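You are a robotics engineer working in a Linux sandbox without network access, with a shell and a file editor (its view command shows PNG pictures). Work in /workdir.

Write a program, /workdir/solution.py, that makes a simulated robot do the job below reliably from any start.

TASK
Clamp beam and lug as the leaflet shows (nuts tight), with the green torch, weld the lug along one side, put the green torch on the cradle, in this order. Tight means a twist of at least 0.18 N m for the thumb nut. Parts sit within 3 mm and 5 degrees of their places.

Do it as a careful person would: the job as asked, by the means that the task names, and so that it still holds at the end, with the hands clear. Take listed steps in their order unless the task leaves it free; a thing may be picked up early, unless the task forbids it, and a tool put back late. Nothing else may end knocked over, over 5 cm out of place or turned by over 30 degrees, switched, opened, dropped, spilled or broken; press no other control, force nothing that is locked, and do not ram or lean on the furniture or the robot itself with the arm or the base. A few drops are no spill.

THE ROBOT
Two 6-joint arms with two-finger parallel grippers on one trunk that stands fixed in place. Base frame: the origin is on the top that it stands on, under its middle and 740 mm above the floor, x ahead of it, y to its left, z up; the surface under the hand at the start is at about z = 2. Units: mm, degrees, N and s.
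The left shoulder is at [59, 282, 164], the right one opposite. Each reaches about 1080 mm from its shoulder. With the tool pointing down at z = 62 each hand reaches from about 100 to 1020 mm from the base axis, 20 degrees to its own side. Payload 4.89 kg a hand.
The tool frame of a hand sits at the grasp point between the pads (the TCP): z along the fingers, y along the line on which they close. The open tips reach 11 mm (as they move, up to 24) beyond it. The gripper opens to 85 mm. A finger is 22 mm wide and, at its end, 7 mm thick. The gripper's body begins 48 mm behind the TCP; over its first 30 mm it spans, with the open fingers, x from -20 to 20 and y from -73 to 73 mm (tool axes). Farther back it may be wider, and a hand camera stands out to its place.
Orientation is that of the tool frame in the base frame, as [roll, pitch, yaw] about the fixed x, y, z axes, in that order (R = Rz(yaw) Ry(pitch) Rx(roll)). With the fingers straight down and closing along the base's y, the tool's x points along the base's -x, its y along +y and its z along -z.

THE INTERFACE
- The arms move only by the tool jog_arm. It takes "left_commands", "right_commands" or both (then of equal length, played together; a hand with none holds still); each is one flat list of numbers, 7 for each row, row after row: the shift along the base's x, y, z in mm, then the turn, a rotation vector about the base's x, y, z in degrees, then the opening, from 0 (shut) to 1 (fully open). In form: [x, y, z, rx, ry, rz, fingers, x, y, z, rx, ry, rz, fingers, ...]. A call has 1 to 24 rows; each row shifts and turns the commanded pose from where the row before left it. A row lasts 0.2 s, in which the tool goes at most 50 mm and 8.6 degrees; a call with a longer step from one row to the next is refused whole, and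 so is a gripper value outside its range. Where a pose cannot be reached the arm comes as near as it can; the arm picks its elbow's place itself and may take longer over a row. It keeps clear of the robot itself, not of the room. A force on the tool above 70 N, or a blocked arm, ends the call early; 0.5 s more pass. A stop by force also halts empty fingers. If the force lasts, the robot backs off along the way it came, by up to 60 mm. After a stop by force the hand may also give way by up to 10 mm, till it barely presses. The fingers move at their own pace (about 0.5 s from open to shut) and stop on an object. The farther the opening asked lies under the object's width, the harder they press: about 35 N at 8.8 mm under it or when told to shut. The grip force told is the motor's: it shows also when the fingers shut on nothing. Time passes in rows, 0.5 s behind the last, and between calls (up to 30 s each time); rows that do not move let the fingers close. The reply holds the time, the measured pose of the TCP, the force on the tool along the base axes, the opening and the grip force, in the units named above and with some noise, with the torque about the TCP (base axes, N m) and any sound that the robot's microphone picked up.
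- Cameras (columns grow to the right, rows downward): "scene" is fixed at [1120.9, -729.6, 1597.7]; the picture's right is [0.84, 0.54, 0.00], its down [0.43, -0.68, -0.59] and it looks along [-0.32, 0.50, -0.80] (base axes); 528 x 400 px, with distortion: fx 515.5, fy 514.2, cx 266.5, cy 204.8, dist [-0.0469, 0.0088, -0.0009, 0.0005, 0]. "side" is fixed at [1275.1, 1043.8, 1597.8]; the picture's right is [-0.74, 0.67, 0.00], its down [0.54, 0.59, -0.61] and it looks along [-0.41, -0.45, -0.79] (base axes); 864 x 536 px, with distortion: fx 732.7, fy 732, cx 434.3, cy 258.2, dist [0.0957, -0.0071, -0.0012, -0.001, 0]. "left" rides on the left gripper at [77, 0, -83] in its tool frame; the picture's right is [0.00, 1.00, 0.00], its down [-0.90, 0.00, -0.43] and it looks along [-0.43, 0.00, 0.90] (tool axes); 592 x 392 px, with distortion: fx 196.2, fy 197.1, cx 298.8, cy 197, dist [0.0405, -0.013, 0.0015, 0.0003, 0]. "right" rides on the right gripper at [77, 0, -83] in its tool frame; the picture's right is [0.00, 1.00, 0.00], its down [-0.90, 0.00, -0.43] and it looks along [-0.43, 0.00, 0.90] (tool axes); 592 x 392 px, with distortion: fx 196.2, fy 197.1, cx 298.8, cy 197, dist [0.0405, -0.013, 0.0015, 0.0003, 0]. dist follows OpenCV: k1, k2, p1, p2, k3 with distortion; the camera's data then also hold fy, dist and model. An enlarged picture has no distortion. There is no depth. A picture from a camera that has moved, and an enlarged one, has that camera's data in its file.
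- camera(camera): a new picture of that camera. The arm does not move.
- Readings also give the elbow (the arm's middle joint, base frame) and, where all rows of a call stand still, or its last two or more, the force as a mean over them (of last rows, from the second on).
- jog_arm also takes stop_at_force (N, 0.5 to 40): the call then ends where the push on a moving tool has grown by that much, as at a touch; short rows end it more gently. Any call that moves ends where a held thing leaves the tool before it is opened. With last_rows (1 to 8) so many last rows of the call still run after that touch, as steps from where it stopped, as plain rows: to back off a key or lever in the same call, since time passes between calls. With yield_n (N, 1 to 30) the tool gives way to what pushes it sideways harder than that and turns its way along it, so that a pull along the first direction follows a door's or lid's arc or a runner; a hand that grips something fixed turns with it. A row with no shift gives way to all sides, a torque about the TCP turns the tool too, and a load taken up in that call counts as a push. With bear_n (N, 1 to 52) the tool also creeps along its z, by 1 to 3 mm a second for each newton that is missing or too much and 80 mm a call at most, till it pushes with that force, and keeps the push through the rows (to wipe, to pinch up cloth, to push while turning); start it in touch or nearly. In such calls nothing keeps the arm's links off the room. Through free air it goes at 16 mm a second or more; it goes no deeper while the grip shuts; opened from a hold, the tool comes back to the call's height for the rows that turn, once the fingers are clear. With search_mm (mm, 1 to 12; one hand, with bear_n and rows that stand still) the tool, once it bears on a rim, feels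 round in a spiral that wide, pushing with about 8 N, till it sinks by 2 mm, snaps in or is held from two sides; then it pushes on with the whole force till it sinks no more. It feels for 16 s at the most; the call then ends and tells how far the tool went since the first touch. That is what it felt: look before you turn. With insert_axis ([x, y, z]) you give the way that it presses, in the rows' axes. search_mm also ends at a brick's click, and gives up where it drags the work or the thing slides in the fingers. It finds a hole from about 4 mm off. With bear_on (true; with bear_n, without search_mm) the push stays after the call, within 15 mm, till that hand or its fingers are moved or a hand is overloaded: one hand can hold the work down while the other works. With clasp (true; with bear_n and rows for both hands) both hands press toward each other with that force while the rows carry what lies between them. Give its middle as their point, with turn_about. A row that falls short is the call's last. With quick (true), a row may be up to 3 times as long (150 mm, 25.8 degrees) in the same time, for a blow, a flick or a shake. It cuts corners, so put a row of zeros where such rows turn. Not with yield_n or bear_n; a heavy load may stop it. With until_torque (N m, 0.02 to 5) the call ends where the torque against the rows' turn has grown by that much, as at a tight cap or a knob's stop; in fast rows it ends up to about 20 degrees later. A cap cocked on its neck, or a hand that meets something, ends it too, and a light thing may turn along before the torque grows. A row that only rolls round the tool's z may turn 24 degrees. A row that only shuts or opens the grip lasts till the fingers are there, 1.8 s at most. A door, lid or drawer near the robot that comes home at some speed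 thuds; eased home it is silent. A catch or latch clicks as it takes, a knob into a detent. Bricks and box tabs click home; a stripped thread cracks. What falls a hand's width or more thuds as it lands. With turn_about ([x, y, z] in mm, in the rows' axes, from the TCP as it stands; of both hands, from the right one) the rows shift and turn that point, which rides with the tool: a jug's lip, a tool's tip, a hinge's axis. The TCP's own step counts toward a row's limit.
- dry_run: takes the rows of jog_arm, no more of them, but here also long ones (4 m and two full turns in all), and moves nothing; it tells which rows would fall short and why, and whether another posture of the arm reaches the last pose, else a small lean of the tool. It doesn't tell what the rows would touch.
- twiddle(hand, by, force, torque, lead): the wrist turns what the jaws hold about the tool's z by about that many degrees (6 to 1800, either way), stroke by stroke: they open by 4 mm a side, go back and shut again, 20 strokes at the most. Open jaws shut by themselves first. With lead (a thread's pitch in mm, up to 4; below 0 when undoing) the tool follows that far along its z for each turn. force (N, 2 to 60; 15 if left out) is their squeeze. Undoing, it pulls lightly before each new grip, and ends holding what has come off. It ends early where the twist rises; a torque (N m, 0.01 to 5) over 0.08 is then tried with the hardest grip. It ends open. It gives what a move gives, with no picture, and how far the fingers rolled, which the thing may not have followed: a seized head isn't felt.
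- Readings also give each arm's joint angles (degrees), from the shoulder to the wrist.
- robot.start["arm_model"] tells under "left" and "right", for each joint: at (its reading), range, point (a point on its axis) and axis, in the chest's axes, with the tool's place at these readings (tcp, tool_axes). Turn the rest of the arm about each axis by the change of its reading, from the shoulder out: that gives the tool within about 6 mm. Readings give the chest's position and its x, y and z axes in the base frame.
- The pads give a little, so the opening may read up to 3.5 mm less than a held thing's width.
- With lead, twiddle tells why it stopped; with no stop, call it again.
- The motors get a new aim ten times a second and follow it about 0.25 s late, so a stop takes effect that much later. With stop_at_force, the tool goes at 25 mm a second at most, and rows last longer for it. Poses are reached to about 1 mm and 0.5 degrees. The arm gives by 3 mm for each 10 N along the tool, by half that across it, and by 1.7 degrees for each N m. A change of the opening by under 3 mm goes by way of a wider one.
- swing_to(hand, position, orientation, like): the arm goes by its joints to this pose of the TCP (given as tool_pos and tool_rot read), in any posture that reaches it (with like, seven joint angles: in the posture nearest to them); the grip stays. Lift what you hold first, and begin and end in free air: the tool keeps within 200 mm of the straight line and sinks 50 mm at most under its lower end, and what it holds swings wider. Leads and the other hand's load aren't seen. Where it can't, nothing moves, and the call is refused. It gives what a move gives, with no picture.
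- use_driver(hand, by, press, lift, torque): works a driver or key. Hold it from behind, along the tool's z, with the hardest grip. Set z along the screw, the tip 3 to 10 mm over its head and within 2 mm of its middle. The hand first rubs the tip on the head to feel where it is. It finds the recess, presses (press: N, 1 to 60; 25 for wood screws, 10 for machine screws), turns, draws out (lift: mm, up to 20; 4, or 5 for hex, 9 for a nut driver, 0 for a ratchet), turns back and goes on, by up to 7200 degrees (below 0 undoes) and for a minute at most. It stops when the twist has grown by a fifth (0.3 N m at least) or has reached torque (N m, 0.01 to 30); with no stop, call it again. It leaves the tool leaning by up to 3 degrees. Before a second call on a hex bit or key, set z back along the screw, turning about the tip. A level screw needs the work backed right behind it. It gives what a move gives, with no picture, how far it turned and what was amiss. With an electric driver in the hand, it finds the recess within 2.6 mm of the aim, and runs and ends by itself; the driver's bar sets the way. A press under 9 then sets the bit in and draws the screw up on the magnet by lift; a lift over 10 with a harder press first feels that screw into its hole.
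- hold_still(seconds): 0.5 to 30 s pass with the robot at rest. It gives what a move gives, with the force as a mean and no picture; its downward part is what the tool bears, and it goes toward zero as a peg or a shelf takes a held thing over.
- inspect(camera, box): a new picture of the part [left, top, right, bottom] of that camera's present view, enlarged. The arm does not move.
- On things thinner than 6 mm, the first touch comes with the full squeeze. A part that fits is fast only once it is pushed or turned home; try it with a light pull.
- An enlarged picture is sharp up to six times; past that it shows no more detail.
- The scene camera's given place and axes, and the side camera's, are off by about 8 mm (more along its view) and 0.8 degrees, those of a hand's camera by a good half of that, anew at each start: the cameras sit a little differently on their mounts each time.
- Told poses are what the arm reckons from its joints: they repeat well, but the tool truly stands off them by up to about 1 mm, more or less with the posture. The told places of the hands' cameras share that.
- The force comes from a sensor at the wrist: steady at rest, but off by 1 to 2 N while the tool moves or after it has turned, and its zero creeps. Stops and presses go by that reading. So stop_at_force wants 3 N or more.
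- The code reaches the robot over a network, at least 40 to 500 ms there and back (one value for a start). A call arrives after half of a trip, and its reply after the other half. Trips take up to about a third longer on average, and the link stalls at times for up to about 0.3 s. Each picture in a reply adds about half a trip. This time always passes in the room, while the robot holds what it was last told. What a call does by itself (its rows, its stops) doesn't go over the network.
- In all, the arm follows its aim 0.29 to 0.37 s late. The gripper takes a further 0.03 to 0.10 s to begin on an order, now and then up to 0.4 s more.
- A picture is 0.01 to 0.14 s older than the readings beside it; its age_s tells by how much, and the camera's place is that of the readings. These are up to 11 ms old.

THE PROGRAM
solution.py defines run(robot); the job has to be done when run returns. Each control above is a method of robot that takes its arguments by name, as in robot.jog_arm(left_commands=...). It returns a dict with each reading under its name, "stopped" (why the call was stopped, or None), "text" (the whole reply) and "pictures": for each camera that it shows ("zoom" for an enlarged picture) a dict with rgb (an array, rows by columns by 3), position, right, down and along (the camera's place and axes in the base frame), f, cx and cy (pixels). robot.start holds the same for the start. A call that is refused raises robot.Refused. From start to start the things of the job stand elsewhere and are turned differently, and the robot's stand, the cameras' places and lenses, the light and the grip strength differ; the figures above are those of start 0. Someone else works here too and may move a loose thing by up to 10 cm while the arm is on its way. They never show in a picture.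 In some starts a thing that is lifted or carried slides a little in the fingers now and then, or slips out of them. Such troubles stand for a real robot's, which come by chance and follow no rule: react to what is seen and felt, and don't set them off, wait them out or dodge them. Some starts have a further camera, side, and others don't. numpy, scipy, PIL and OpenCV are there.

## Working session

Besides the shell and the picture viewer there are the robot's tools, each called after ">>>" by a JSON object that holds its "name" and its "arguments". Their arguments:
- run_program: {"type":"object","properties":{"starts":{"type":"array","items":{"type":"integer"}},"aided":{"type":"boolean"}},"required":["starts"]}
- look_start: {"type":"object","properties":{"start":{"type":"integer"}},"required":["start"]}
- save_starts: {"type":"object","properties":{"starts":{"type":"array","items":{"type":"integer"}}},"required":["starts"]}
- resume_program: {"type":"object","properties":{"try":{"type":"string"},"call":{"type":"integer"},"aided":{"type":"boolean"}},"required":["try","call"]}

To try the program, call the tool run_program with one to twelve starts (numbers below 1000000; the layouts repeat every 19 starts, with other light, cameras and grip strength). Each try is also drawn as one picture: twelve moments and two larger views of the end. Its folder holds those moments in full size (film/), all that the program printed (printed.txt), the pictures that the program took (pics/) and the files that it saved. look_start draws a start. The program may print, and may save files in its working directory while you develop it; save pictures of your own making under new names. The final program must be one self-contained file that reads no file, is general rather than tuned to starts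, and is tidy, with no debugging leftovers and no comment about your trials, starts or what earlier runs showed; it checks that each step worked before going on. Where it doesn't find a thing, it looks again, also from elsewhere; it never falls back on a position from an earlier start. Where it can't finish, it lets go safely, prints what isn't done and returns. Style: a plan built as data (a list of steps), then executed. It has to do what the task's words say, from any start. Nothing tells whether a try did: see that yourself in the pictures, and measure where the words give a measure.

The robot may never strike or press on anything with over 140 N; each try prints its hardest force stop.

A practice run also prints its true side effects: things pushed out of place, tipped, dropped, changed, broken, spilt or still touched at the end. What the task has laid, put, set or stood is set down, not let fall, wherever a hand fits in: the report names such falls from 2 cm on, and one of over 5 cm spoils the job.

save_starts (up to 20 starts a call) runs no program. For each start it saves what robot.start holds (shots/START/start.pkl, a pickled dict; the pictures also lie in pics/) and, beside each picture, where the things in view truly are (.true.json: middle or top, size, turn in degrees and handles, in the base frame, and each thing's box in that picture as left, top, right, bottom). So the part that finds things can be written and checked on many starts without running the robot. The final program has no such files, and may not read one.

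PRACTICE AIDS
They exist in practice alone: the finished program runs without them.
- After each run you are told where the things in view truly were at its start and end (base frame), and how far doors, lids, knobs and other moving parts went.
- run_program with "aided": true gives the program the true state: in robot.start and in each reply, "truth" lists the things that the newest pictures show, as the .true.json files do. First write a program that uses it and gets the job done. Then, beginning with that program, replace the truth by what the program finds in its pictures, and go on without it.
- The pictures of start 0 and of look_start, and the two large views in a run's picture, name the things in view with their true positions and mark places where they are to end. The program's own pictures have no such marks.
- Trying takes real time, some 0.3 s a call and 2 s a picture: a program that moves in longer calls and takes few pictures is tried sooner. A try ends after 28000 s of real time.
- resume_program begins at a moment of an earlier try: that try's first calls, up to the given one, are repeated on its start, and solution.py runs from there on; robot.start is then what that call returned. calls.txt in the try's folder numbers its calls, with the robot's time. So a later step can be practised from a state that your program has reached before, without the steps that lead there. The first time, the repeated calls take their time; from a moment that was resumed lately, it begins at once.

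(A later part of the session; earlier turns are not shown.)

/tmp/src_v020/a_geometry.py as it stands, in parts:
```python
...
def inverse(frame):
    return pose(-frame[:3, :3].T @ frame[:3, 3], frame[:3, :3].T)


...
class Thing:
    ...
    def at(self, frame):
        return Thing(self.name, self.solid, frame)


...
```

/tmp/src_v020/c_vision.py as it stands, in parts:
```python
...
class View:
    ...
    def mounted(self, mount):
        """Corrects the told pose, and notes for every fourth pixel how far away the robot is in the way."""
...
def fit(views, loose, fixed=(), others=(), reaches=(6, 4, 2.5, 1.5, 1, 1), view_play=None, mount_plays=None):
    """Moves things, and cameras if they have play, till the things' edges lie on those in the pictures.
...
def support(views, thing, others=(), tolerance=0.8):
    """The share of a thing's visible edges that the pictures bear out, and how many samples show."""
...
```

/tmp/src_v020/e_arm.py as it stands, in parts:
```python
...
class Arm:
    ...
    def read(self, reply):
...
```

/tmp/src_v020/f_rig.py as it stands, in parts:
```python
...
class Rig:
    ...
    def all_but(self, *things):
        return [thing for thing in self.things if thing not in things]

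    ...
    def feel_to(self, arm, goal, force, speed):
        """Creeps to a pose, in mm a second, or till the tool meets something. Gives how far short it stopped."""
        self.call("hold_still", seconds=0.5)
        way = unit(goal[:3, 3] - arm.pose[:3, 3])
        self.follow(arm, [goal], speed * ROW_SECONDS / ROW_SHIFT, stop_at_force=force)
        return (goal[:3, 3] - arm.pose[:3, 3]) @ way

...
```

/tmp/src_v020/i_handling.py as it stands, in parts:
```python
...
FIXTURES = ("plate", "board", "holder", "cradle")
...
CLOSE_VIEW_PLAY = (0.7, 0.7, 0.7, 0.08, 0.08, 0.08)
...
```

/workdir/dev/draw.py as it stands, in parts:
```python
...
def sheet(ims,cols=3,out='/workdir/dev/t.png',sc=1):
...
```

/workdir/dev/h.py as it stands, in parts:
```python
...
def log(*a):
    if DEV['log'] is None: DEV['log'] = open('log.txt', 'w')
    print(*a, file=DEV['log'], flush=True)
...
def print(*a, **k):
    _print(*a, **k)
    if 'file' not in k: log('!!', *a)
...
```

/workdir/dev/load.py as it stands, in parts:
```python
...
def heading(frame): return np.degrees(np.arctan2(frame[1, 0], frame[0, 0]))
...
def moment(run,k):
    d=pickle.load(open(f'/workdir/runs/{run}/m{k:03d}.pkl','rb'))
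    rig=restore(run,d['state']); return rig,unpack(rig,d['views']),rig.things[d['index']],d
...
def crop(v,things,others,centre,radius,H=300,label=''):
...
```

View /workdir/runs/020_start93/film.png

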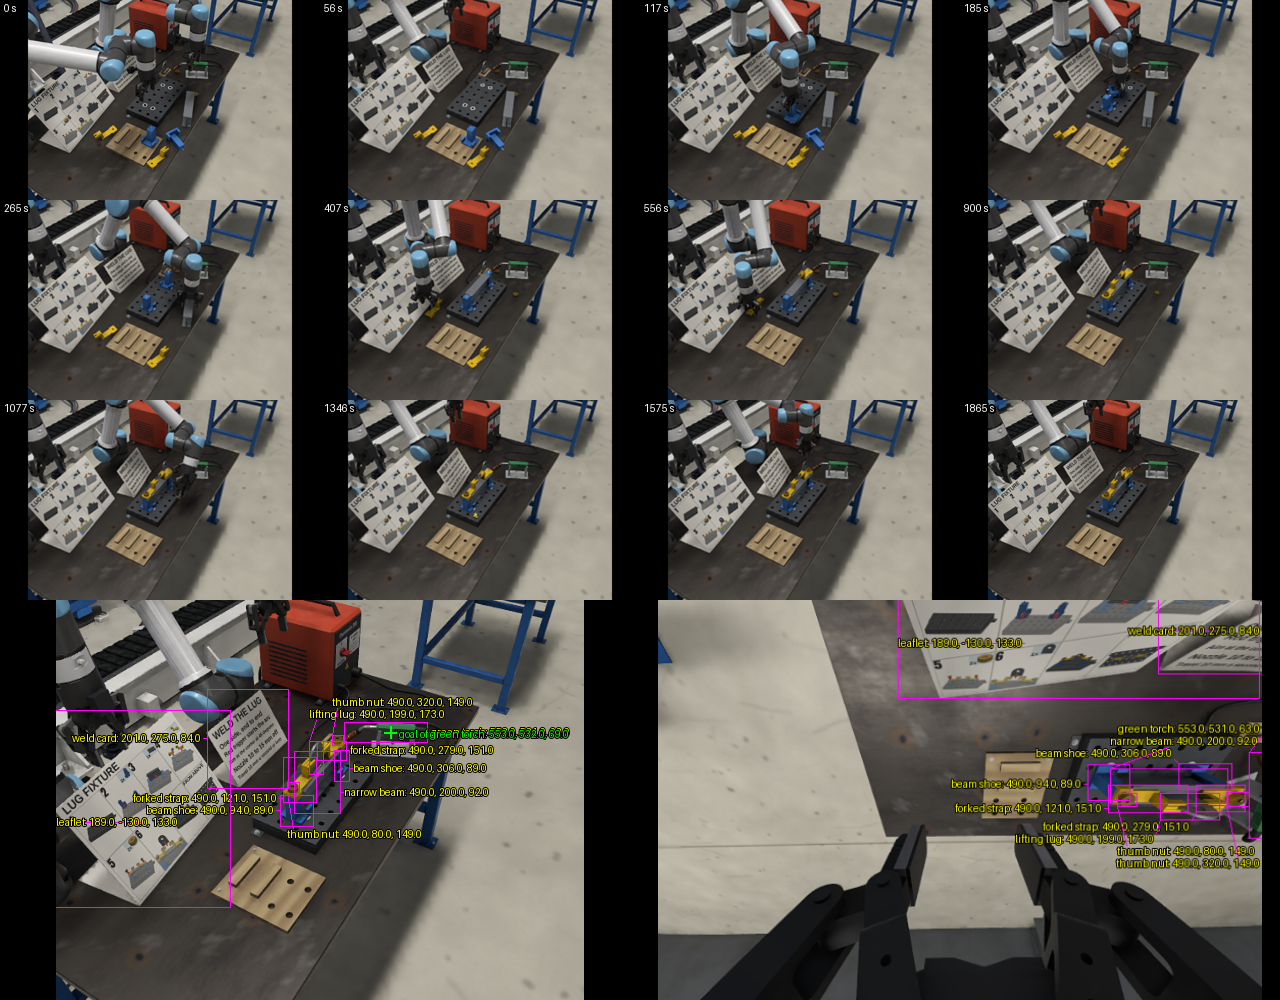

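```bash
cd /workdir; cat dev/lg.sh; sed -n '/^STEP 7/,/^STEP 8/p' runs/020_start90/log.txt | grep -v -E "measure/measure|^ B" | cut -c1-175 | head -75
```

```text
# lg.sh run from to
sed -E 's/(left|right) joints allow[^]]*\]//g' /workdir/runs/$1/log.txt | sed -n "/$2/,/$3/p" | cut -c1-${4:-190}
STEP 7 screw the second nut tight (call 315, 989s)
  316 632.7s park/travel l [318.8 276.4 448.8] e[-0.0 -0.4 0.4] F[0.1 0.9 -1.0] T[-0.13 -0.01 -0.02] o85.2 g0.1
 PLAN nut [616. 463.   9.] left w29  to [489.1 369.7 147. ] h10.0 t0.0 cost 0.7 (0.7 0.0) lean 0 0 1s
  323 639.1s take/set_fingers l [319.0 276.3 448.7] e[0.2 -0.4 0.2] F[0.0 0.8 -0.9] T[-0.13 -0.03 -0.01] o47.3 g0.0
  324 642.9s take/travel l [615.5 463.2 98.3] e[-0.6 -0.1 -0.5] F[-0.1 0.8 -1.3] T[-0.1 -0.03 0.01] o47.3 g0.2
 M40 nut True [616.4 463.7   0.2] h20.3 t0.0 moved [0.34 0.34 0.19] [0. 0. 0.] sc 0.61/76 le 0.81/73 si 0.61/76
  329 647.8s take/move l [616.4 463.8 98.6] e[-0.0 0.1 -0.4] F[-0.5 0.5 -1.3] T[-0.07 -0.1 0.0] o47.3 g0.0
  331 654.2s take/feel_to l [616.6 463.6 29.0] e[0.2 -0.1 -0.0] F[0.1 0.5 0.1] T[-0.07 0.02 0.01] o47.3 g0.1
  332 656.1s take/set_fingers l [616.7 463.7 29.3] e[0.2 0.1 0.3] F[-0.4 0.0 2.5] T[-0.03 0.06 0.0] o28.4 g27.7
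  333 659.3s take/move l [616.3 463.5 83.2] e[-0.4 -0.2 -1.1] F[0.4 0.6 -1.1] T[-0.08 0.07 -0.02] o28.4 g27.3
 M41 nut True [615.5 463.8  54.8] h20.2 t0.2 moved [-0.78  0.23  0.41] [ 0.03 -0.09 -0.  ] ri 0.63/62 le 0.79/64
  337 665.3s lower/travel l [489.0 369.3 209.1] e[-0.5 0.0 0.2] F[0.5 0.1 -0.8] T[-0.02 0.1 0.0] o28.4 g27.4
 M42 nut True [486.9 369.3 183. ] h10.2 t0.2 moved [-1.86 -0.37  2.8 ] [ 0. -0.  0.] le 0.80/65
  340 669.5s line_up/move l [491.4 369.6 180.7] e[-0.1 -0.1 -0.3] F[0.8 0.3 -0.1] T[-0.06 0.12 0.0] o28.4 g26.8
 M43 nut True [488.2 369.5 155.9] h9.7 t0.1 moved [-0.83 -0.2   1.19] [ 0. -0.  0.] le 0.77/62
  343 673.1s line_up/move l [492.2 370.4 179.3] e[-0.3 0.6 -0.5] F[-0.1 0.1 -0.4] T[-0.02 0.01 -0.01] o28.4 g27.5
 M44 nut True [488.4 370.  155. ] h9.7 t0.1 moved [-0.35 -0.37  0.54] [ 0. -0. -0.] le 0.78/59
  346 676.7s line_up/move l [493.2 369.6 179.0] e[0.3 -0.5 -0.4] F[0.0 -0.2 -0.3] T[0.02 0.0 -0.01] o28.4 g27.6
 M45 nut True [488.8 369.2 155.1] h9.7 t0.1 moved [-0.62  0.01  0.48] [-0. -0.  0.] le 0.77/62
  349 680.4s lower/move l [493.9 370.4 175.7] e[0.4 0.3 -0.2] F[0.7 0.0 0.5] T[0.02 0.06 0.0] o28.4 g27.3
  350 681.9s lower/feel_to l [493.8 370.3 175.7] e[0.0 0.0 0.0] F[0.5 0.1 0.5] T[0.0 0.06 0.01] o28.4 g27.2
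  351 683.6s lower/feel_to l [493.8 370.3 175.5] e[0.3 0.2 7.1] F[0.4 0.2 0.2] T[-0.02 0.02 0.0] o28.4 g27.5 stopped in row 5 (left hand): the force on the tool changed by as 
  352 685.3s lower/move l [493.6 370.0 179.1] e[0.1 -0.1 0.2] F[0.5 0.4 -1.4] T[-0.04 0.07 0.0] o28.4 g28.3
 M46 nut True [490.9 369.9 153.6] h9.7 t0.0 moved [ 1.69  0.37 -1.63] [0. 0. 0.] le 0.82/63
  355 689.0s line_up/move l [491.5 369.5 180.7] e[-0.3 -0.3 0.2] F[0.7 0.1 -0.9] T[-0.01 0.1 -0.01] o28.4 g27.7
 M47 nut True [488.7 369.7 155.2] h9.7 t0.0 moved [-0.1   0.23  0.01] [0. 0. 0.] le 0.76/66
  358 692.8s lower/move l [491.3 369.8 178.0] e[-0.6 0.3 0.6] F[0.4 0.3 -0.5] T[-0.02 0.06 0.0] o28.4 g27.5
  359 694.1s lower/feel_to l [491.3 369.8 178.0] e[0.0 0.0 0.0] F[0.1 0.0 -0.7] T[0.01 0.02 0.0] o28.4 g27.1
  360 696.1s lower/feel_to l [490.8 369.7 175.2] e[-1.1 0.2 5.3] F[-0.2 0.1 0.1] T[0.06 0.08 -0.01] o28.1 g27.3 stopped in row 6 (left hand): the force on the tool changed by 
  361 697.9s lower/move l [492.6 369.3 180.2] e[0.7 -0.2 -0.2] F[-0.4 0.1 -1.2] T[-0.02 -0.06 -0.01] o28.1 g27.2
 M48 nut True [488.1 369.2 155. ] h10.2 t0.1 moved [-1.68 -0.27  0.23] [ 0. -0.  0.] le 0.82/60
  364 701.5s line_up/move l [495.4 369.0 180.4] e[0.9 -0.9 0.2] F[-0.1 0.1 -1.5] T[-0.03 -0.01 -0.02] o28.1 g27.2
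 M49 nut True [490.2 368.9 156.3] h10.2 t0.1 moved [-0.71  0.05  1.09] [ 0. -0.  0.] le 0.78/61
  367 705.1s line_up/move l [495.9 369.7 178.9] e[0.8 -0.2 -0.2] F[-0.1 -0.3 -1.4] T[0.03 -0.01 -0.02] o28.1 g27.3
 M50 nut True [490.7 369.4 155.2] h10.2 t0.1 moved [-0.15 -0.08  0.38] [ 0. -0.  0.] le 0.79/61
  370 708.7s lower/move l [495.8 369.7 176.2] e[0.5 -0.3 0.5] F[0.3 -0.1 -0.7] T[0.0 0.04 0.0] o28.1 g27.8
  371 710.1s lower/feel_to l [495.8 369.7 176.0] e[0.0 0.0 0.0] F[0.2 -0.3 -0.7] T[0.02 0.04 -0.01] o28.1 g27.3
  372 712.0s lower/feel_to l [495.8 369.7 175.8] e[0.5 -0.3 7.6] F[0.4 -0.1 0.5] T[0.02 0.0 0.0] o28.1 g28.0 stopped in row 5 (left hand): the force on the tool changed by as 
  373 713.6s lower/move l [495.0 370.7 178.2] e[-0.3 0.7 -0.5] F[0.0 0.2 -0.8] T[-0.02 0.0 -0.01] o28.1 g27.8
 M51 nut True [490.1 370.2 153.8] h9.7 t0.1 moved [ 0.35 -0.26 -0.7 ] [-0.  0.  0.] le 0.81/59
  376 717.3s line_up/move l [493.3 370.6 179.2] e[0.4 0.3 -0.3] F[0.1 0.6 -0.7] T[-0.08 0.01 0.0] o28.1 g27.3
 M52 nut True [489.  370.3 154.3] h9.7 t0.1 moved [ 0.54  0.19 -0.43] [-0. -0. -0.] le 0.80/59
  379 721.0s line_up/move l [492.6 369.9 180.0] e[0.2 -0.2 0.2] F[0.5 0.8 -0.8] T[-0.1 0.06 -0.01] o28.1 g27.2
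 M53 nut True [488.2 369.6 154.8] h9.7 t0.1 moved [-0.04  0.06 -0.31] [-0. -0. -0.] le 0.80/60
  382 724.7s lower/move l [492.6 369.9 177.4] e[0.2 -0.1 0.2] F[0.2 0.7 -0.6] T[-0.1 0.01 0.0] o28.1 g27.7
  383 726.0s lower/feel_to l [492.6 369.9 177.4] e[0.0 0.0 0.0] F[0.1 0.5 -0.4] T[-0.06 0.01 0.0] o28.1 g27.1
  384 727.6s lower/feel_to l [491.7 370.0 175.2] e[-0.7 -0.0 5.5] F[-0.4 -0.1 0.2] T[0.01 0.05 0.01] o28.1 g27.5 stopped in row 4 (left hand): the force on the tool changed by
  385 729.5s lower/move l [492.9 369.9 180.2] e[0.5 -0.1 0.0] F[0.4 -0.1 -1.1] T[0.02 0.06 -0.02] o28.1 g27.6
 M54 nut True [487.6 369.6 154.6] h10.2 t0.3 moved [-1.09  0.19 -0.45] [-0.02  0.1   0.  ] le 0.80/61
  388 733.2s line_up/move l [494.3 371.0 180.4] e[-0.2 0.2 -0.1] F[-0.2 -0.5 -1.1] T[0.06 -0.03 -0.01] o28.1 g27.8
 M55 nut True [489.1 370.8 155. ] h10.2 t0.3 moved [0.11 0.08 0.15] [ 0. -0.  0.] ri 0.00/4 le 0.75/63
  392 737.7s lower/move l [495.0 370.3 177.7] e[0.7 -0.3 0.2] F[-0.2 -0.1 -0.7] T[0.02 -0.01 -0.01] o28.1 g27.5
  393 739.0s lower/feel_to l [495.0 370.3 177.7] e[0.0 0.0 0.0] F[-0.3 -0.3 -1.1] T[0.03 -0.02 -0.01] o28.1 g27.9
  394 741.1s lower/feel_to l [495.1 370.4 175.8] e[0.8 -0.2 5.8] F[0.6 0.2 0.3] T[-0.04 0.02 0.0] o28.1 g27.8 stopped in row 6 (left hand): the force on the tool changed by as
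  395 742.8s lower/move l [494.2 370.8 180.2] e[-0.1 0.2 -0.3] F[0.5 0.1 -1.5] T[-0.02 0.07 -0.01] o28.1 g27.5
 M56 nut True [489.  370.8 154.7] h10.2 t0.1 moved [ 0.04 -0.09 -0.09] [-0.  0.  0.] le 0.79/59
  398 746.4s line_up/move l [493.9 369.3 180.9] e[-0.3 0.6 0.4] F[0.0 0.2 -1.3] T[-0.02 -0.01 0.0] o28.1 g27.6
 M57 nut True [488.9 369.3 155.3] h9.7 t0.1 moved [ 0.2   0.03 -0.17] [-0. -0.  0.] ri 0.02/6 le 0.76/60
  402 750.7s lower/move l [493.8 369.2 178.0] e[-0.2 0.5 0.4] F[-0.3 0.1 -0.9] T[-0.02 -0.05 0.0] o28.1 g27.8
  403 752.0s lower/feel_to l [493.8 369.2 178.0] e[0.0 0.0 0.0] F[-0.3 0.1 -0.7] T[-0.02 -0.06 0.01] o28.1 g28.1
  404 754.1s lower/feel_to l [492.2 369.7 175.1] e[-1.8 1.0 5.0] F[-4.1 2.8 0.3] T[-0.03 0.1 -0.01] o28.1 g27.4 stopped in row 6 (left hand): the force on the tool changed by 
  405 755.8s lower/move l [495.6 367.4 180.3] e[1.6 -1.3 -0.3] F[0.1 0.0 -1.1] T[0.01 0.02 -0.02] o28.1 g27.5
 M58 nut True [490.4 367.7 154.8] h10.2 t0.3 moved [-0.44  0.35  0.2 ] [ 0. -0.  0.] ri 0.06/7 le 0.77/62
!! screw the second nut tight: the nut does not go down into its place
  409 762.1s lower/travel l [622.7 462.8 74.4] e[0.9 -1.6 0.7] F[0.5 0.0 -0.5] T[0.0 0.05 0.01] o28.1 g27.0
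 M59 nut True [620.6 463.   45.5] h20.2 t0.1 moved [ 3.22  0.86 -3.41] [-0.03  0.09  0.  ] ri 0.64/64 le 0.82/65
  413 767.1s line_up/move l [619.4 462.7 52.8] e[0.9 -0.9 0.4] F[0.4 0.2 -0.6] T[-0.03 0.02 0.0] o28.1 g27.4
 M60 nut True [617.  463.   24.1] h20.2 t0.1 moved [-0.31  0.2   0.58] [-0.03  0.09  0.  ] ri 0.60/58 le 0.78/62
  417 771.5s line_up/move l [619.7 463.0 52.3] e[0.8 -0.7 0.4] F[0.1 0.3 -0.3] T[-0.04 0.0 0.01] o28.1 g27.1
 M61 nut True [616.9 462.9  23.5] h20.2 t0.1 moved [-0.31 -0.07 -0.17] [ 0. -0. -0.] ri 0.60/58 le 0.76/62
  421 775.9s lower/move l [619.4 463.2 49.2] e[0.2 -0.6 0.4] F[0.6 0.7 -0.7] T[-0.1 0.08 0.0] o28.1 g27.4
  422 777.3s lower/feel_to l [619.4 463.2 49.2] e[0.0 0.0 0.0] F[0.9 0.3 -0.9] T[-0.05 0.13 0.0] o28.1 g27.4
  423 781.9s lower/feel_to l [619.8 463.2 29.1] e[0.6 -0.6 2.8] F[-0.4 -0.3 0.8] T[0.07 -0.05 0.01] o28.1 g27.8 stopped in row 17 (left hand): the force on the tool changed by
  424 783.4s let_go/set_fingers l [619.8 463.2 29.1] e[0.0 0.0 0.0] F[-0.1 -0.1 0.1] T[0.02 -0.01 0.01] o84.8 g0.2
  425 786.2s let_go/withdraw l [619.6 463.2 99.1] e[-0.2 0.1 0.0] F[-0.1 -0.4 -0.8] T[0.06 -0.02 -0.01] o84.8 g0.0
```

```bash
cd /workdir; cat > /tmp/n1.py <<'EOF'
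exec(open('/workdir/dev/load.py').read())
import re,os
out=[]
for run in sorted(glob.glob('/workdir/runs/020_*')+glob.glob('/workdir/runs/014_*')):
    L=open(run+'/log.txt').read().split('\n'); last=None
    for l in L:
        m=re.match(r' M(\d+) nut',l)
        if m: last=(int(m.group(1)),l)
        if 'screw_on' in l and last:
            d=pickle.load(open(f'{run}/m{last[0]:03d}.pkl','rb'))
            a=[v for v in d['state']['arms'].values() if v[0] is not None][0]
            g=inverse(a[6])@d['after']
            print(os.path.basename(run),last[0],g[:3,3].round(1),f'yaw {heading(a[6]):.0f}',last[1].split(']')[-1]); out.append((os.path.basename(run),last[0])); last=None
pickle.dump(out,open('/tmp/nutms.pkl','wb'))
EOF
python /tmp/n1.py; grep -c "lower/feel_to.*stopped" runs/020_*/log.txt | tr '\n' ' '
```

```text
014_start38 49 [ 0.5 -0.3 28.1] yaw 170  sc 0.64/59 ri 0.53/25 le 0.77/64 si 0.68/55
014_start38 55 [ 0.2  0.2 28.1] yaw -170  sc 0.48/28 le 0.82/66 si 0.58/30
014_start4 36 [ 0.6 -0.4 27.1] yaw 150  le 0.84/66 si 0.71/62
014_start4 42 [ 0.5 -0.2 28.6] yaw 170  le 0.78/66 si 0.63/42
014_start40 48 [-0.3 -0.2 26.6] yaw 150  sc 0.62/61 le 0.79/63
014_start40 54 [-0.5 -0.2 28.1] yaw 170  sc 0.44/40 le 0.83/70 si 0.66/59
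014_start45 48 [ 0.2 -0.9 27.5] yaw 150  sc 0.62/62 le 0.78/64 si 0.65/65
014_start45 61 [-0.4 -0.8 29.1] yaw -170  ri 0.58/33 le 0.77/67 si 0.22/26
014_start48 44 [ 0.6 -0.1 27.8] yaw 170  sc 0.61/54 le 0.78/61 si 0.57/34
014_start48 50 [ 0.5  0.6 29.2] yaw -170  le 0.79/65 si 0.65/60
014_start49 57 [-1.1 -0.5 30. ] yaw 150  le 0.82/64
014_start49 63 [ 1.4 -0.7 27.9] yaw 170  sc 0.30/36 le 0.77/65
014_start50 51 [-0.9 -0.6 27.6] yaw 150  sc 0.51/60 le 0.77/64 si 0.56/69
014_start50 57 [-0.1 -0.5 28.1] yaw 170  le 0.81/67 si 0.72/62
014_start53 49 [ 0.4 -0.2 27.3] yaw 170  le 0.82/67 si 0.62/47
014_start53 56 [ 0.5  0.2 27.8] yaw -170  ri 0.20/5 le 0.82/67 si 0.49/17
014_start54 36 [ 1.9 -0.  27.7] yaw 170  sc 0.58/60 ri 0.37/27 le 0.80/67 si 0.48/40
014_start54 44 [ 0.6  0.7 28. ] yaw -170  sc 0.43/27 ri 0.24/7 le 0.78/67
014_start55 54 [ 0.2  0.3 28.1] yaw 150  sc 0.56/61 le 0.82/66 si 0.63/59
014_start56 36 [ 1.5  0.  28.5] yaw 170  sc 0.64/59 le 0.77/62
014_start56 42 [ 0.3  0.2 27.6] yaw -170  ri 0.37/9 le 0.72/66 si 0.52/44
020_start76 50 [-0.3 -0.5 27.3] yaw 160  sc 0.59/62 le 0.83/60 si 0.65/63
020_start76 61 [-3.  -0.2 28.3] yaw -170  le 0.66/68 si 0.36/29
020_start77 37 [-0.7  0.7 28.4] yaw 160  le 0.81/66 si 0.81/61
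020_start77 43 [ 0.4  0.6 29.2] yaw -170  sc 0.64/58 ri 0.32/9 le 0.78/66
020_start78 46 [-0.1 -0.7 26.8] yaw 150  sc 0.61/62 le 0.76/65
020_start78 53 [ 0.6 -0.4 27.1] yaw -180  ri 0.46/29 le 0.74/68 si 0.48/28
020_start79 43 [ 0.3  0.3 28. ] yaw 160  sc 0.61/63 le 0.78/64
020_start79 49 [ 0.2  0.2 27.4] yaw -170  sc 0.48/47 le 0.84/64 si 0.56/35
020_start81 42 [ 0.9 -0.1 28.2] yaw 160  sc 0.60/55 le 0.82/66
020_start81 49 [ 1.1 -0.4 28.2] yaw -170  ri 0.47/40 le 0.76/66 si 0.59/47
020_start82 36 [ 0.6 -0.4 27.6] yaw 160  sc 0.52/59 le 0.77/60 si 0.41/19
020_start82 42 [ 0.6  0.3 26.7] yaw -170  le 0.74/64 si 0.51/59
020_start83 46 [-0.2  0.8 28.6] yaw 160  sc 0.64/62 le 0.83/69
020_start83 59 [ 0.9  0.5 28.2] yaw -180  sc 0.55/40 ri 0.57/30 le 0.79/66 si 0.56/32
020_start84 64 [ 0.1  0.3 28.7] yaw 160  sc 0.51/57 le 0.81/69
020_start84 70 [ 0.8  0.  26.2] yaw -170  le 0.79/67 si 0.46/44
020_start85 36 [-0.1  0.3 27.2] yaw 160  sc 0.43/23 le 0.79/64 si 0.70/59
020_start85 43 [ 0.8 -0.1 28.5] yaw -170  sc 0.63/58 ri 0.48/19 le 0.79/67
020_start89 51 [-0.1 -0.6 29.1] yaw 160  le 0.83/66 si 0.81/64
020_start89 57 [-0.7 -0.1 28.3] yaw 180  le 0.78/69 si 0.69/48
020_start90 37 [ 0.3 -0.2 28. ] yaw 160  sc 0.58/60 le 0.81/69 si 0.52/58
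020_start90 67 [ 0.5  1.3 28.6] yaw -150  ri 0.39/8 le 0.81/65
020_start93 56 [ 0.1 -0.  27.7] yaw 160  sc 0.67/59 le 0.76/64 si 0.71/63
020_start93 101 [ 0.1 -0.2 27.6] yaw 180  ri 0.50/22 le 0.81/67 si 0.51/46
runs/020_start76/log.txt:7 runs/020_start77/log.txt:3 runs/020_start78/log.txt:3 runs/020_start79/log.txt:5 runs/020_start81/log.txt:3 runs/020_start82/log.txt:1 runs/020_start83/log.txt:5 runs/020_start84/log.txt:6 runs/020_start85/log.txt:2 runs/020_start89/log.txt:5 runs/020_start90/log.txt:9 runs/020_start93/log.txt:3 
```

```bash
cd /workdir; cat dev/m.py; cat dev/draw.py | head -30; cat > /tmp/n2.py <<'EOF'
exec(open('/workdir/dev/load.py').read())
ims=[]
for run,k in [('020_start90',41),('020_start90',45),('020_start90',67),('014_start49',57),('020_start76',61),('020_start77',37)]:
    rig,views,t,d=moment(run,k)
    for v,p in zip(views,d['poses']): v.pose=p
    t.pose=d['after']; v=[v for v in views if v.camera=='left'][0]
    ims.append(crop(v,[t],rig.all_but(t),t.middle,19,H=330,label=f'{run} {k}'))
sheet(ims,3)
EOF
python /tmp/n2.py
```

```text
"""m.py run k [k ...]: draws measurements"""
exec(open('/workdir/dev/load.py').read())
ims=[]
for k in sys.argv[2:]:
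    rig,views,t,d=moment(sys.argv[1],int(k)); t.pose=d['after']
    for v,p in zip(views,d['poses']):
        v.pose=p; ims.append(crop(v,[t,*[f for f in rig.fitted if f is not t]],rig.things,t.middle,t.solid.radius+5,250,k))
sheet(ims,4)
np.set_printoptions(precision=2,suppress=True,linewidth=160)
def draw(v,things,others=(),sc=1,label=''):
    im=cv2.resize(v.rgb[...,::-1],None,fx=sc,fy=sc,interpolation=cv2.INTER_CUBIC).copy()
    for t in things:
        i=v.visible_edges(t,[*things,*others])
        if not len(i): continue
        px,_=v.project(apply(t.pose,t.solid.points[i]))
        _,_,m,c,ps=v.match_edges(t,i,0.8)
        for p,ok in zip(px,(np.abs(m)<np.maximum(0.8,1.1*ps))&(c>0.25)):
            cv2.circle(im,tuple((((p+0.5)*sc-0.5)*16).round().astype(int)),14,(0,255,0) if ok else (0,0,255),-1,cv2.LINE_AA,4)
    cv2.putText(im,label,(4,14),0,0.5,(255,0,255),1)
    return im
def sheet(ims,cols=3,out='/workdir/dev/t.png',sc=1):
    H=min(i.shape[0] for i in ims); W=int(H*1.51)
    o=[]
    for i in ims:
        k=min(H/i.shape[0],W/i.shape[1])*sc
        if abs(k-1)>0.02: i=cv2.resize(i,None,fx=k,fy=k,interpolation=cv2.INTER_AREA)
        c=np.zeros((int(H*sc),int(W*sc),3),np.uint8); i=i[:c.shape[0],:c.shape[1]]; c[:i.shape[0],:i.shape[1]]=i; o.append(c)
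    while len(o)%cols: o.append(o[0]*0)
    cv2.imwrite(out,np.vstack([np.hstack(o[i:i+cols]) for i in range(0,len(o),cols)]))
def tri(obs):
    A=np.zeros((3,3));b=np.zeros(3)
    for v,p in obs:
        d=v.rays(np.array(p,float)); M=np.eye(3)-np.outer(d,d); A+=M;b+=M@v.pose[:3,3]
    return np.linalg.solve(A,b)
def onz(v,p,z):
    d=v.rays(np.array(p,float)); return v.pose[:3,3]+d*(z-v.pose[2,3])/d[2]
```

View /workdir/dev/t.png

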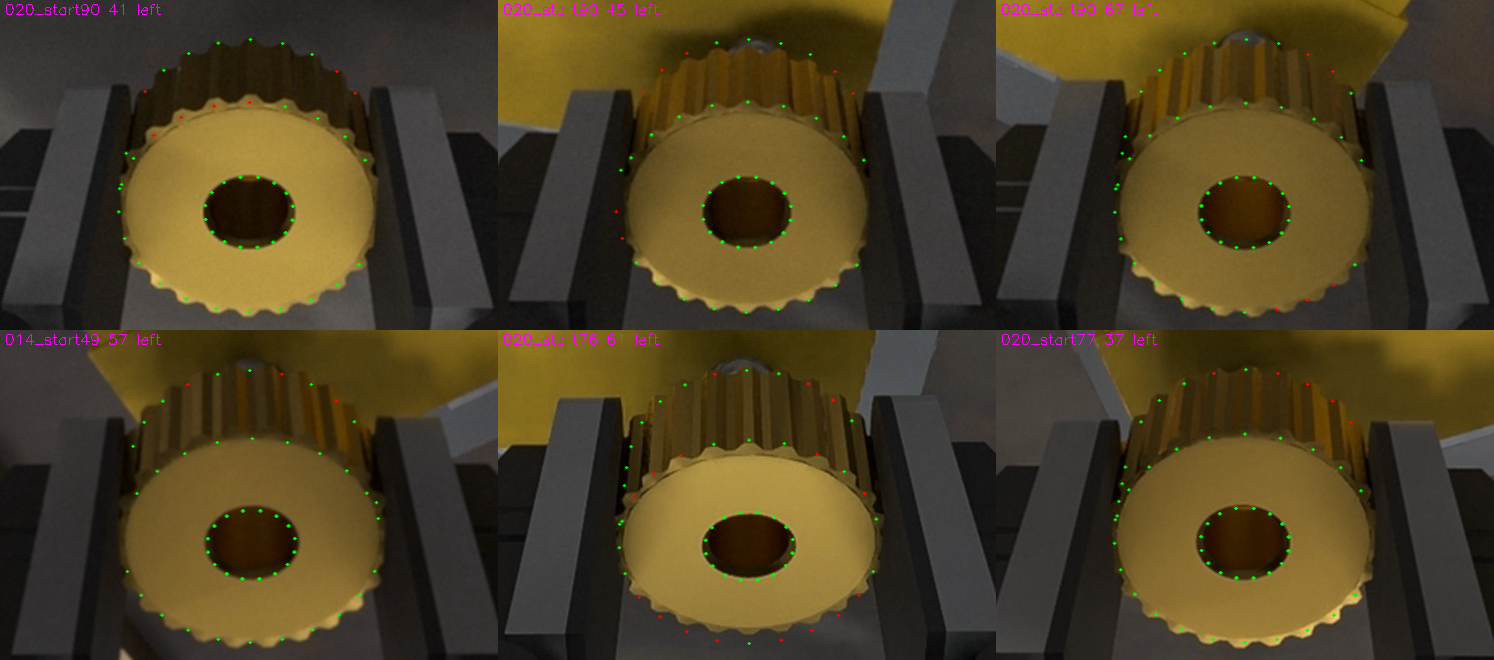

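```bash
cd /workdir; cat > /tmp/n3.py <<'EOF'
exec(open('/workdir/dev/load.py').read())
for run,k in pickle.load(open('/tmp/nutms.pkl','rb'))+[('020_start90',45),('020_start76',59),('020_start76',58)]:
    rig,views,t,d=moment(run,k); others=rig.all_but(t)
    a=[a for a in rig.arms.values() if a.held]
    if not a: continue
    a=a[0]
    lm=[o for o in others if o.name in FIXTURES or o in rig.fitted]; res=[]
    for play in (1e-4,10):
        s=t.at(t.pose)
        for v in views: v.mounted(rig.mounts[v.camera])
        fit(views,{s:np.array([3,3,3,1e-4,play,1e-4])},lm,others,(2.5,2,1.5,1,0.7),CLOSE_VIEW_PLAY)
        g=inverse(a.pose)@s.pose
        res.append(f"{g[:3,3].round(1)} tilt {np.degrees(np.arctan2(g[0,2],-g[2,2])):.1f} {support(views,s,others)[0]:.2f}")
    print(run[-7:],k,len(views),*res)
EOF
python /tmp/n3.py; sed -n '/^STEP 7/,/^STEP 8/p' runs/020_start76/log.txt | grep -E "^ M|PLAN|screw|feel_to.*stopped" | cut -c1-230
```

```text
start38 49 4 [ 0.5 -0.3 28.1] tilt 0.0 0.78 [ 0.5 -0.4 28. ] tilt 0.1 0.78
start38 55 3 [ 0.2  0.2 28.1] tilt 0.0 0.78 [-0.7  0.2 28.1] tilt 3.7 0.71
_start4 36 2 [ 0.7 -0.4 27.1] tilt 0.0 0.82 [ 0.5 -0.3 27.4] tilt 1.2 0.82
_start4 42 2 [ 0.5 -0.2 28.5] tilt 0.0 0.77 [ 1.1 -0.2 28.6] tilt -3.0 0.73
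start40 48 2 [-0.3 -0.2 26.6] tilt 0.0 0.75 [-0.8 -0.2 26.4] tilt 3.0 0.73
start40 54 3 [-0.5 -0.2 28. ] tilt 0.0 0.74 [-1.1 -0.2 28.1] tilt 2.3 0.77
start45 48 3 [ 0.1 -0.9 27.5] tilt 0.0 0.76 [ 0.3 -0.9 27.4] tilt -0.7 0.76
start45 61 3 [-0.4 -0.8 29.1] tilt 0.0 0.69 [-0.2 -0.9 29.1] tilt -1.0 0.67
start48 44 3 [ 0.6 -0.1 27.7] tilt -0.0 0.74 [ 0.8 -0.  27.9] tilt -1.7 0.70
start48 50 2 [ 0.6  0.5 29.2] tilt -0.0 0.73 [ 0.5  0.6 29.2] tilt 0.2 0.75
start49 57 1 [-1.1 -0.5 30.1] tilt 0.0 0.82 [-1.1 -0.5 30. ] tilt -0.1 0.82
start49 63 2 [ 1.4 -0.7 27.9] tilt 0.0 0.63 [ 0.9 -0.7 28. ] tilt 1.5 0.58
start50 51 3 [-0.9 -0.6 27.6] tilt 0.0 0.69 [-2.2 -0.7 27.8] tilt 4.4 0.71
start50 57 2 [-0.1 -0.5 28.1] tilt 0.0 0.82 [ 1.1 -0.7 27.7] tilt -3.3 0.76
start53 49 2 [ 0.5 -0.2 27.3] tilt 0.0 0.82 [-0.4 -0.2 27.5] tilt 1.9 0.79
start53 56 3 [ 0.5  0.2 27.8] tilt -0.0 0.79 [ 0.4  0.2 27.8] tilt 0.1 0.78
start54 36 4 [ 1.5  0.1 28. ] tilt 0.0 0.67 [ 0.9 -0.  27.8] tilt 3.2 0.67
start54 44 3 [ 0.6  0.8 28. ] tilt 0.0 0.68 [-0.3  0.7 27.7] tilt 3.7 0.64
start55 54 3 [ 0.2  0.4 28.1] tilt 0.0 0.74 [ 0.3  0.4 28.1] tilt -0.2 0.74
start56 36 2 [ 1.5 -0.  28.6] tilt 0.0 0.72 [ 0.4  0.3 28.3] tilt 4.0 0.67
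start56 42 3 [ 0.2  0.2 27.7] tilt 0.0 0.67 [ 0.9  0.2 27.5] tilt -3.2 0.70
start76 50 3 [-0.3 -0.4 27.4] tilt -0.0 0.74 [-1.7 -0.2 27.7] tilt 4.6 0.73
start76 61 2 [-3.  -0.1 28.3] tilt 0.0 0.60 [-1.3 -0.1 27.7] tilt -4.2 0.74
start77 37 2 [-0.7  0.7 28.4] tilt 0.0 0.87 [-2.2  0.8 28.7] tilt 4.4 0.76
start77 43 3 [ 0.4  0.6 29.2] tilt 0.0 0.75 [ 0.9  0.6 29.2] tilt -1.6 0.77
start78 46 2 [-0.2 -0.7 26.8] tilt 0.0 0.74 [-1.3 -0.7 27.1] tilt 3.5 0.74
start78 53 3 [ 0.6 -0.4 27.1] tilt 0.0 0.70 [ 0.5 -0.4 27.2] tilt 0.2 0.70
start79 43 2 [ 0.3  0.2 28. ] tilt -0.0 0.73 [ 0.6  0.1 27.9] tilt -1.0 0.70
start79 49 3 [ 0.2  0.2 27.4] tilt 0.0 0.73 [-0.9 -0.  27.5] tilt 3.7 0.72
start81 42 2 [ 0.9 -0.1 28.2] tilt 0.0 0.77 [ 1.1 -0.1 28.1] tilt -0.7 0.76
start81 49 3 [ 1.2 -0.3 28.3] tilt 0.0 0.70 [ 1.7 -0.4 28.3] tilt -1.8 0.74
start82 36 3 [ 0.6 -0.4 27.6] tilt 0.0 0.68 [ 1.  -0.4 27.7] tilt -1.6 0.70
start82 42 2 [ 0.6  0.3 26.7] tilt 0.0 0.67 [-0.6  0.2 26.4] tilt 4.1 0.64
start83 46 2 [-0.2  0.8 28.6] tilt 0.0 0.77 [-0.3  0.8 28.6] tilt 0.7 0.79
start83 59 4 [ 0.9  0.6 28.3] tilt 0.0 0.70 [-0.   0.6 28.2] tilt 3.0 0.67
start84 64 2 [ 0.   0.4 28.7] tilt -0.0 0.73 [ 0.4  0.4 28.6] tilt -1.1 0.69
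start84 70 2 [ 0.8 -0.  26.2] tilt 0.0 0.71 [-0.9  0.1 26.7] tilt 4.9 0.71
start85 36 3 [-0.   0.2 27.1] tilt 0.0 0.78 [-0.8  0.2 27.1] tilt 2.8 0.71
start85 43 3 [ 0.9 -0.1 28.5] tilt 0.0 0.75 [ 0.3 -0.1 28.1] tilt 1.8 0.74
start89 51 2 [-0.1 -0.6 29.1] tilt -0.0 0.87 [-0.1 -0.6 29.1] tilt -0.0 0.87
start89 57 2 [-0.8 -0.2 28.3] tilt -0.0 0.79 [-0.3 -0.2 28.5] tilt -2.0 0.80
start90 37 3 [ 0.3 -0.1 28. ] tilt 0.0 0.70 [-0.5 -0.1 28.1] tilt 2.9 0.71
start90 67 2 [ 0.5  1.3 28.6] tilt 0.0 0.79 [-0.3  1.2 28.7] tilt 2.2 0.77
start93 56 3 [ 0.1 -0.  27.6] tilt -0.0 0.80 [ 0.8 -0.  27.7] tilt -2.3 0.80
start93 101 3 [ 0.1 -0.2 27.6] tilt 0.0 0.72 [-0.8 -0.3 27.6] tilt 3.4 0.71
start90 45 1 [ 4.4  0.3 23.9] tilt 0.0 0.78 [ 2.5  0.3 25.6] tilt 1.7 0.80
start76 59 2 [-0.5 -0.1 25.5] tilt 0.0 0.67 [ 3.1 -0.1 23.9] tilt -6.9 0.77
start76 58 2 [ 3.7 -0.2 22.9] tilt 0.0 0.69 [ 3.  -0.2 23.5] tilt 0.8 0.70
STEP 7 screw the second nut tight (call 441, 1186s)
 PLAN nut [573. 468.   9.] left w29  to [490.4 369.9 147. ] h10.0 t0.0 cost 0.6 (0.6 0.0) lean 0 0 1s
 M53 nut True [572.6 468.6   0.2] h77.4 t0.0 moved [-0.24  0.22  0.16] [0. 0. 0.] sc 0.69/62 le 0.79/73 si 0.61/65
 M54 nut True [572.8 468.   55.4] h77.4 t0.1 moved [0.42 0.06 0.29] [0. 0. 0.] sc 0.62/62 le 0.78/71 si 0.73/60
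 M55 nut True [491.6 370.3 180. ] h10.2 t0.1 moved [ 1.25  0.69 -0.13] [ 0.  0. -0.] sc 0.52/30 le 0.81/69
 M56 nut True [486.7 368.3 159.3] h10.2 t0.1 moved [-3.82 -0.89  4.82] [ 0. -0.  0.] le 0.76/64
 M57 nut True [489.1 369.3 155.8] h10.2 t0.1 moved [-0.84 -0.47  0.89] [-0. -0.  0.] ri 0.00/7 le 0.76/63
 M58 nut True [490.3 369.1 155. ] h10.2 t0.1 moved [-0.29  0.06  0.02] [-0. -0. -0.] ri 0.06/10 le 0.76/62
  481 869.0s lower/feel_to l [494.4 370.2 174.4] e[0.5 -0.6 7.2] F[0.0 0.2 -0.8] T[-0.03 0.0 0.01] o29.3 g20.8 stopped in row 5 (left hand): the force on the tool changed by as much as was asked; the commanded pose now lies on the
 M59 nut True [494.4 370.6 152.2] h9.7 t0.1 moved [ 4.19  0.88 -3.06] [-0.  0. -0.] ri 0.11/8 le 0.70/69
 M60 nut True [492.3 370.5 152.5] h9.7 t0.1 moved [ 2.14  0.31 -2.56] [-0.  0. -0.] le 0.65/69
 M61 nut True [490.4 370.1 154.8] h9.7 t0.1 moved [ 0.21  0.06 -0.1 ] [-0.  0.  0.] le 0.66/68 si 0.36/29
  496 950.4s put/screw_on l [489.8 370.4 170.8] e[0.0 0.0 0.0] F[-2.8 1.1 1.2] T[-0.13 -0.37 0.06] o44.4 g0.0 fingers rolled: 1050.0 strokes: 7
  497 1026.2s put/screw_on l [489.5 370.3 169.0] e[0.0 0.0 0.0] F[-0.6 0.9 0.3] T[-0.13 -0.08 0.02] o43.6 g0.1 fingers rolled: 777.0 strokes: 8
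  498 1038.5s put/screw_on l [489.4 370.4 169.0] e[0.0 0.0 0.0] F[-0.5 0.2 0.1] T[-0.04 -0.07 0.03] o42.9 g0.2 fingers rolled: 0.0 strokes: 2 stopped: the twist at the wrist rose to the torque asked for
 M62 nut True [491.  369.8 140.8] h10.0 t0.0 moved [ 0.6  -0.14  0.75] [ 0.  0. -0.] sc 0.64/83 ri 0.59/68 le 0.77/74 si 0.69/82
```

```bash
cd /workdir; python - <<'EOF'
import pickle,glob,numpy as np
for r in sorted(glob.glob('runs/020_*')+glob.glob('runs/014_*')):
    s=pickle.load(open(r+'/first.pkl','rb'))
    def f(p):
        d=np.array(p)-[490,300,160]; return f"az {np.degrees(np.arctan2(d[1],d[0])):.0f} el {np.degrees(np.arctan2(d[2],np.hypot(*d[:2]))):.0f} d {np.linalg.norm(d):.0f}"
    print(r[5:],[(c,f(p['position']),round(p['f'])) for c,p in s['pictures'].items() if c in('scene','side')], round(s['pictures']['left']['f']))
EOF
```

```text
014_start38 [('scene', 'az -50 el 45 d 1120', 386), ('side', 'az -51 el 37 d 1880', 733)] 196
014_start4 [('scene', 'az 58 el 50 d 955', 429), ('side', 'az -60 el 36 d 1169', 560)] 196
014_start40 [('scene', 'az -65 el 38 d 1185', 343), ('side', 'az 25 el 46 d 999', 631)] 196
014_start45 [('scene', 'az -55 el 51 d 1455', 516), ('side', 'az -55 el 30 d 1878', 733)] 196
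014_start46 [('scene', 'az -74 el 27 d 1104', 378), ('side', 'az -55 el 28 d 1870', 733)] 196
014_start48 [('scene', 'az -58 el 46 d 1113', 405), ('side', 'az 39 el 49 d 1414', 733)] 196
014_start49 [('scene', 'az 42 el 41 d 1685', 516), ('side', 'az 61 el 38 d 874', 596)] 196
014_start50 [('scene', 'az -68 el 39 d 1550', 465), ('side', 'az -50 el 27 d 1974', 733)] 196
014_start53 [('scene', 'az -74 el 34 d 1126', 434), ('side', 'az -56 el 34 d 1899', 733)] 196
014_start54 [('scene', 'az -52 el 47 d 1876', 516), ('side', 'az -70 el 46 d 1111', 532)] 196
014_start55 [('scene', 'az -71 el 45 d 1109', 399), ('side', 'az -54 el 50 d 1862', 733)] 196
014_start56 [('scene', 'az -47 el 42 d 1476', 516), ('side', 'az 57 el 44 d 1787', 733)] 196
020_start76 [('scene', 'az -57 el 29 d 1154', 397), ('side', 'az -59 el 29 d 1903', 733)] 196
020_start77 [('scene', 'az 43 el 34 d 1077', 424), ('side', 'az -59 el 31 d 1513', 733)] 196
020_start78 [('scene', 'az -60 el 31 d 1558', 516), ('side', 'az 58 el 41 d 899', 612)] 196
020_start79 [('scene', 'az -37 el 29 d 1470', 516), ('side', 'az 69 el 30 d 1730', 733)] 196
020_start81 [('scene', 'az -62 el 43 d 1458', 516), ('side', 'az 57 el 47 d 1024', 639)] 196
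020_start82 [('scene', 'az -58 el 41 d 1086', 388), ('side', 'az 44 el 44 d 1780', 733)] 196
020_start83 [('scene', 'az -48 el 35 d 1126', 398), ('side', 'az 57 el 34 d 958', 664)] 196
020_start84 [('scene', 'az -68 el 29 d 1110', 373), ('side', 'az 56 el 40 d 1334', 733)] 196
020_start85 [('scene', 'az 39 el 55 d 1370', 516), ('side', 'az -62 el 48 d 1438', 733)] 196
020_start89 [('scene', 'az -85 el 26 d 1130', 382), ('side', 'az 135 el 36 d 837', 603)] 196
020_start90 [('scene', 'az -54 el 34 d 1514', 516), ('side', 'az -55 el 35 d 2413', 733)] 196
020_start93 [('scene', 'az -62 el 37 d 1479', 516), ('side', 'az -43 el 45 d 1871', 733)] 196
```

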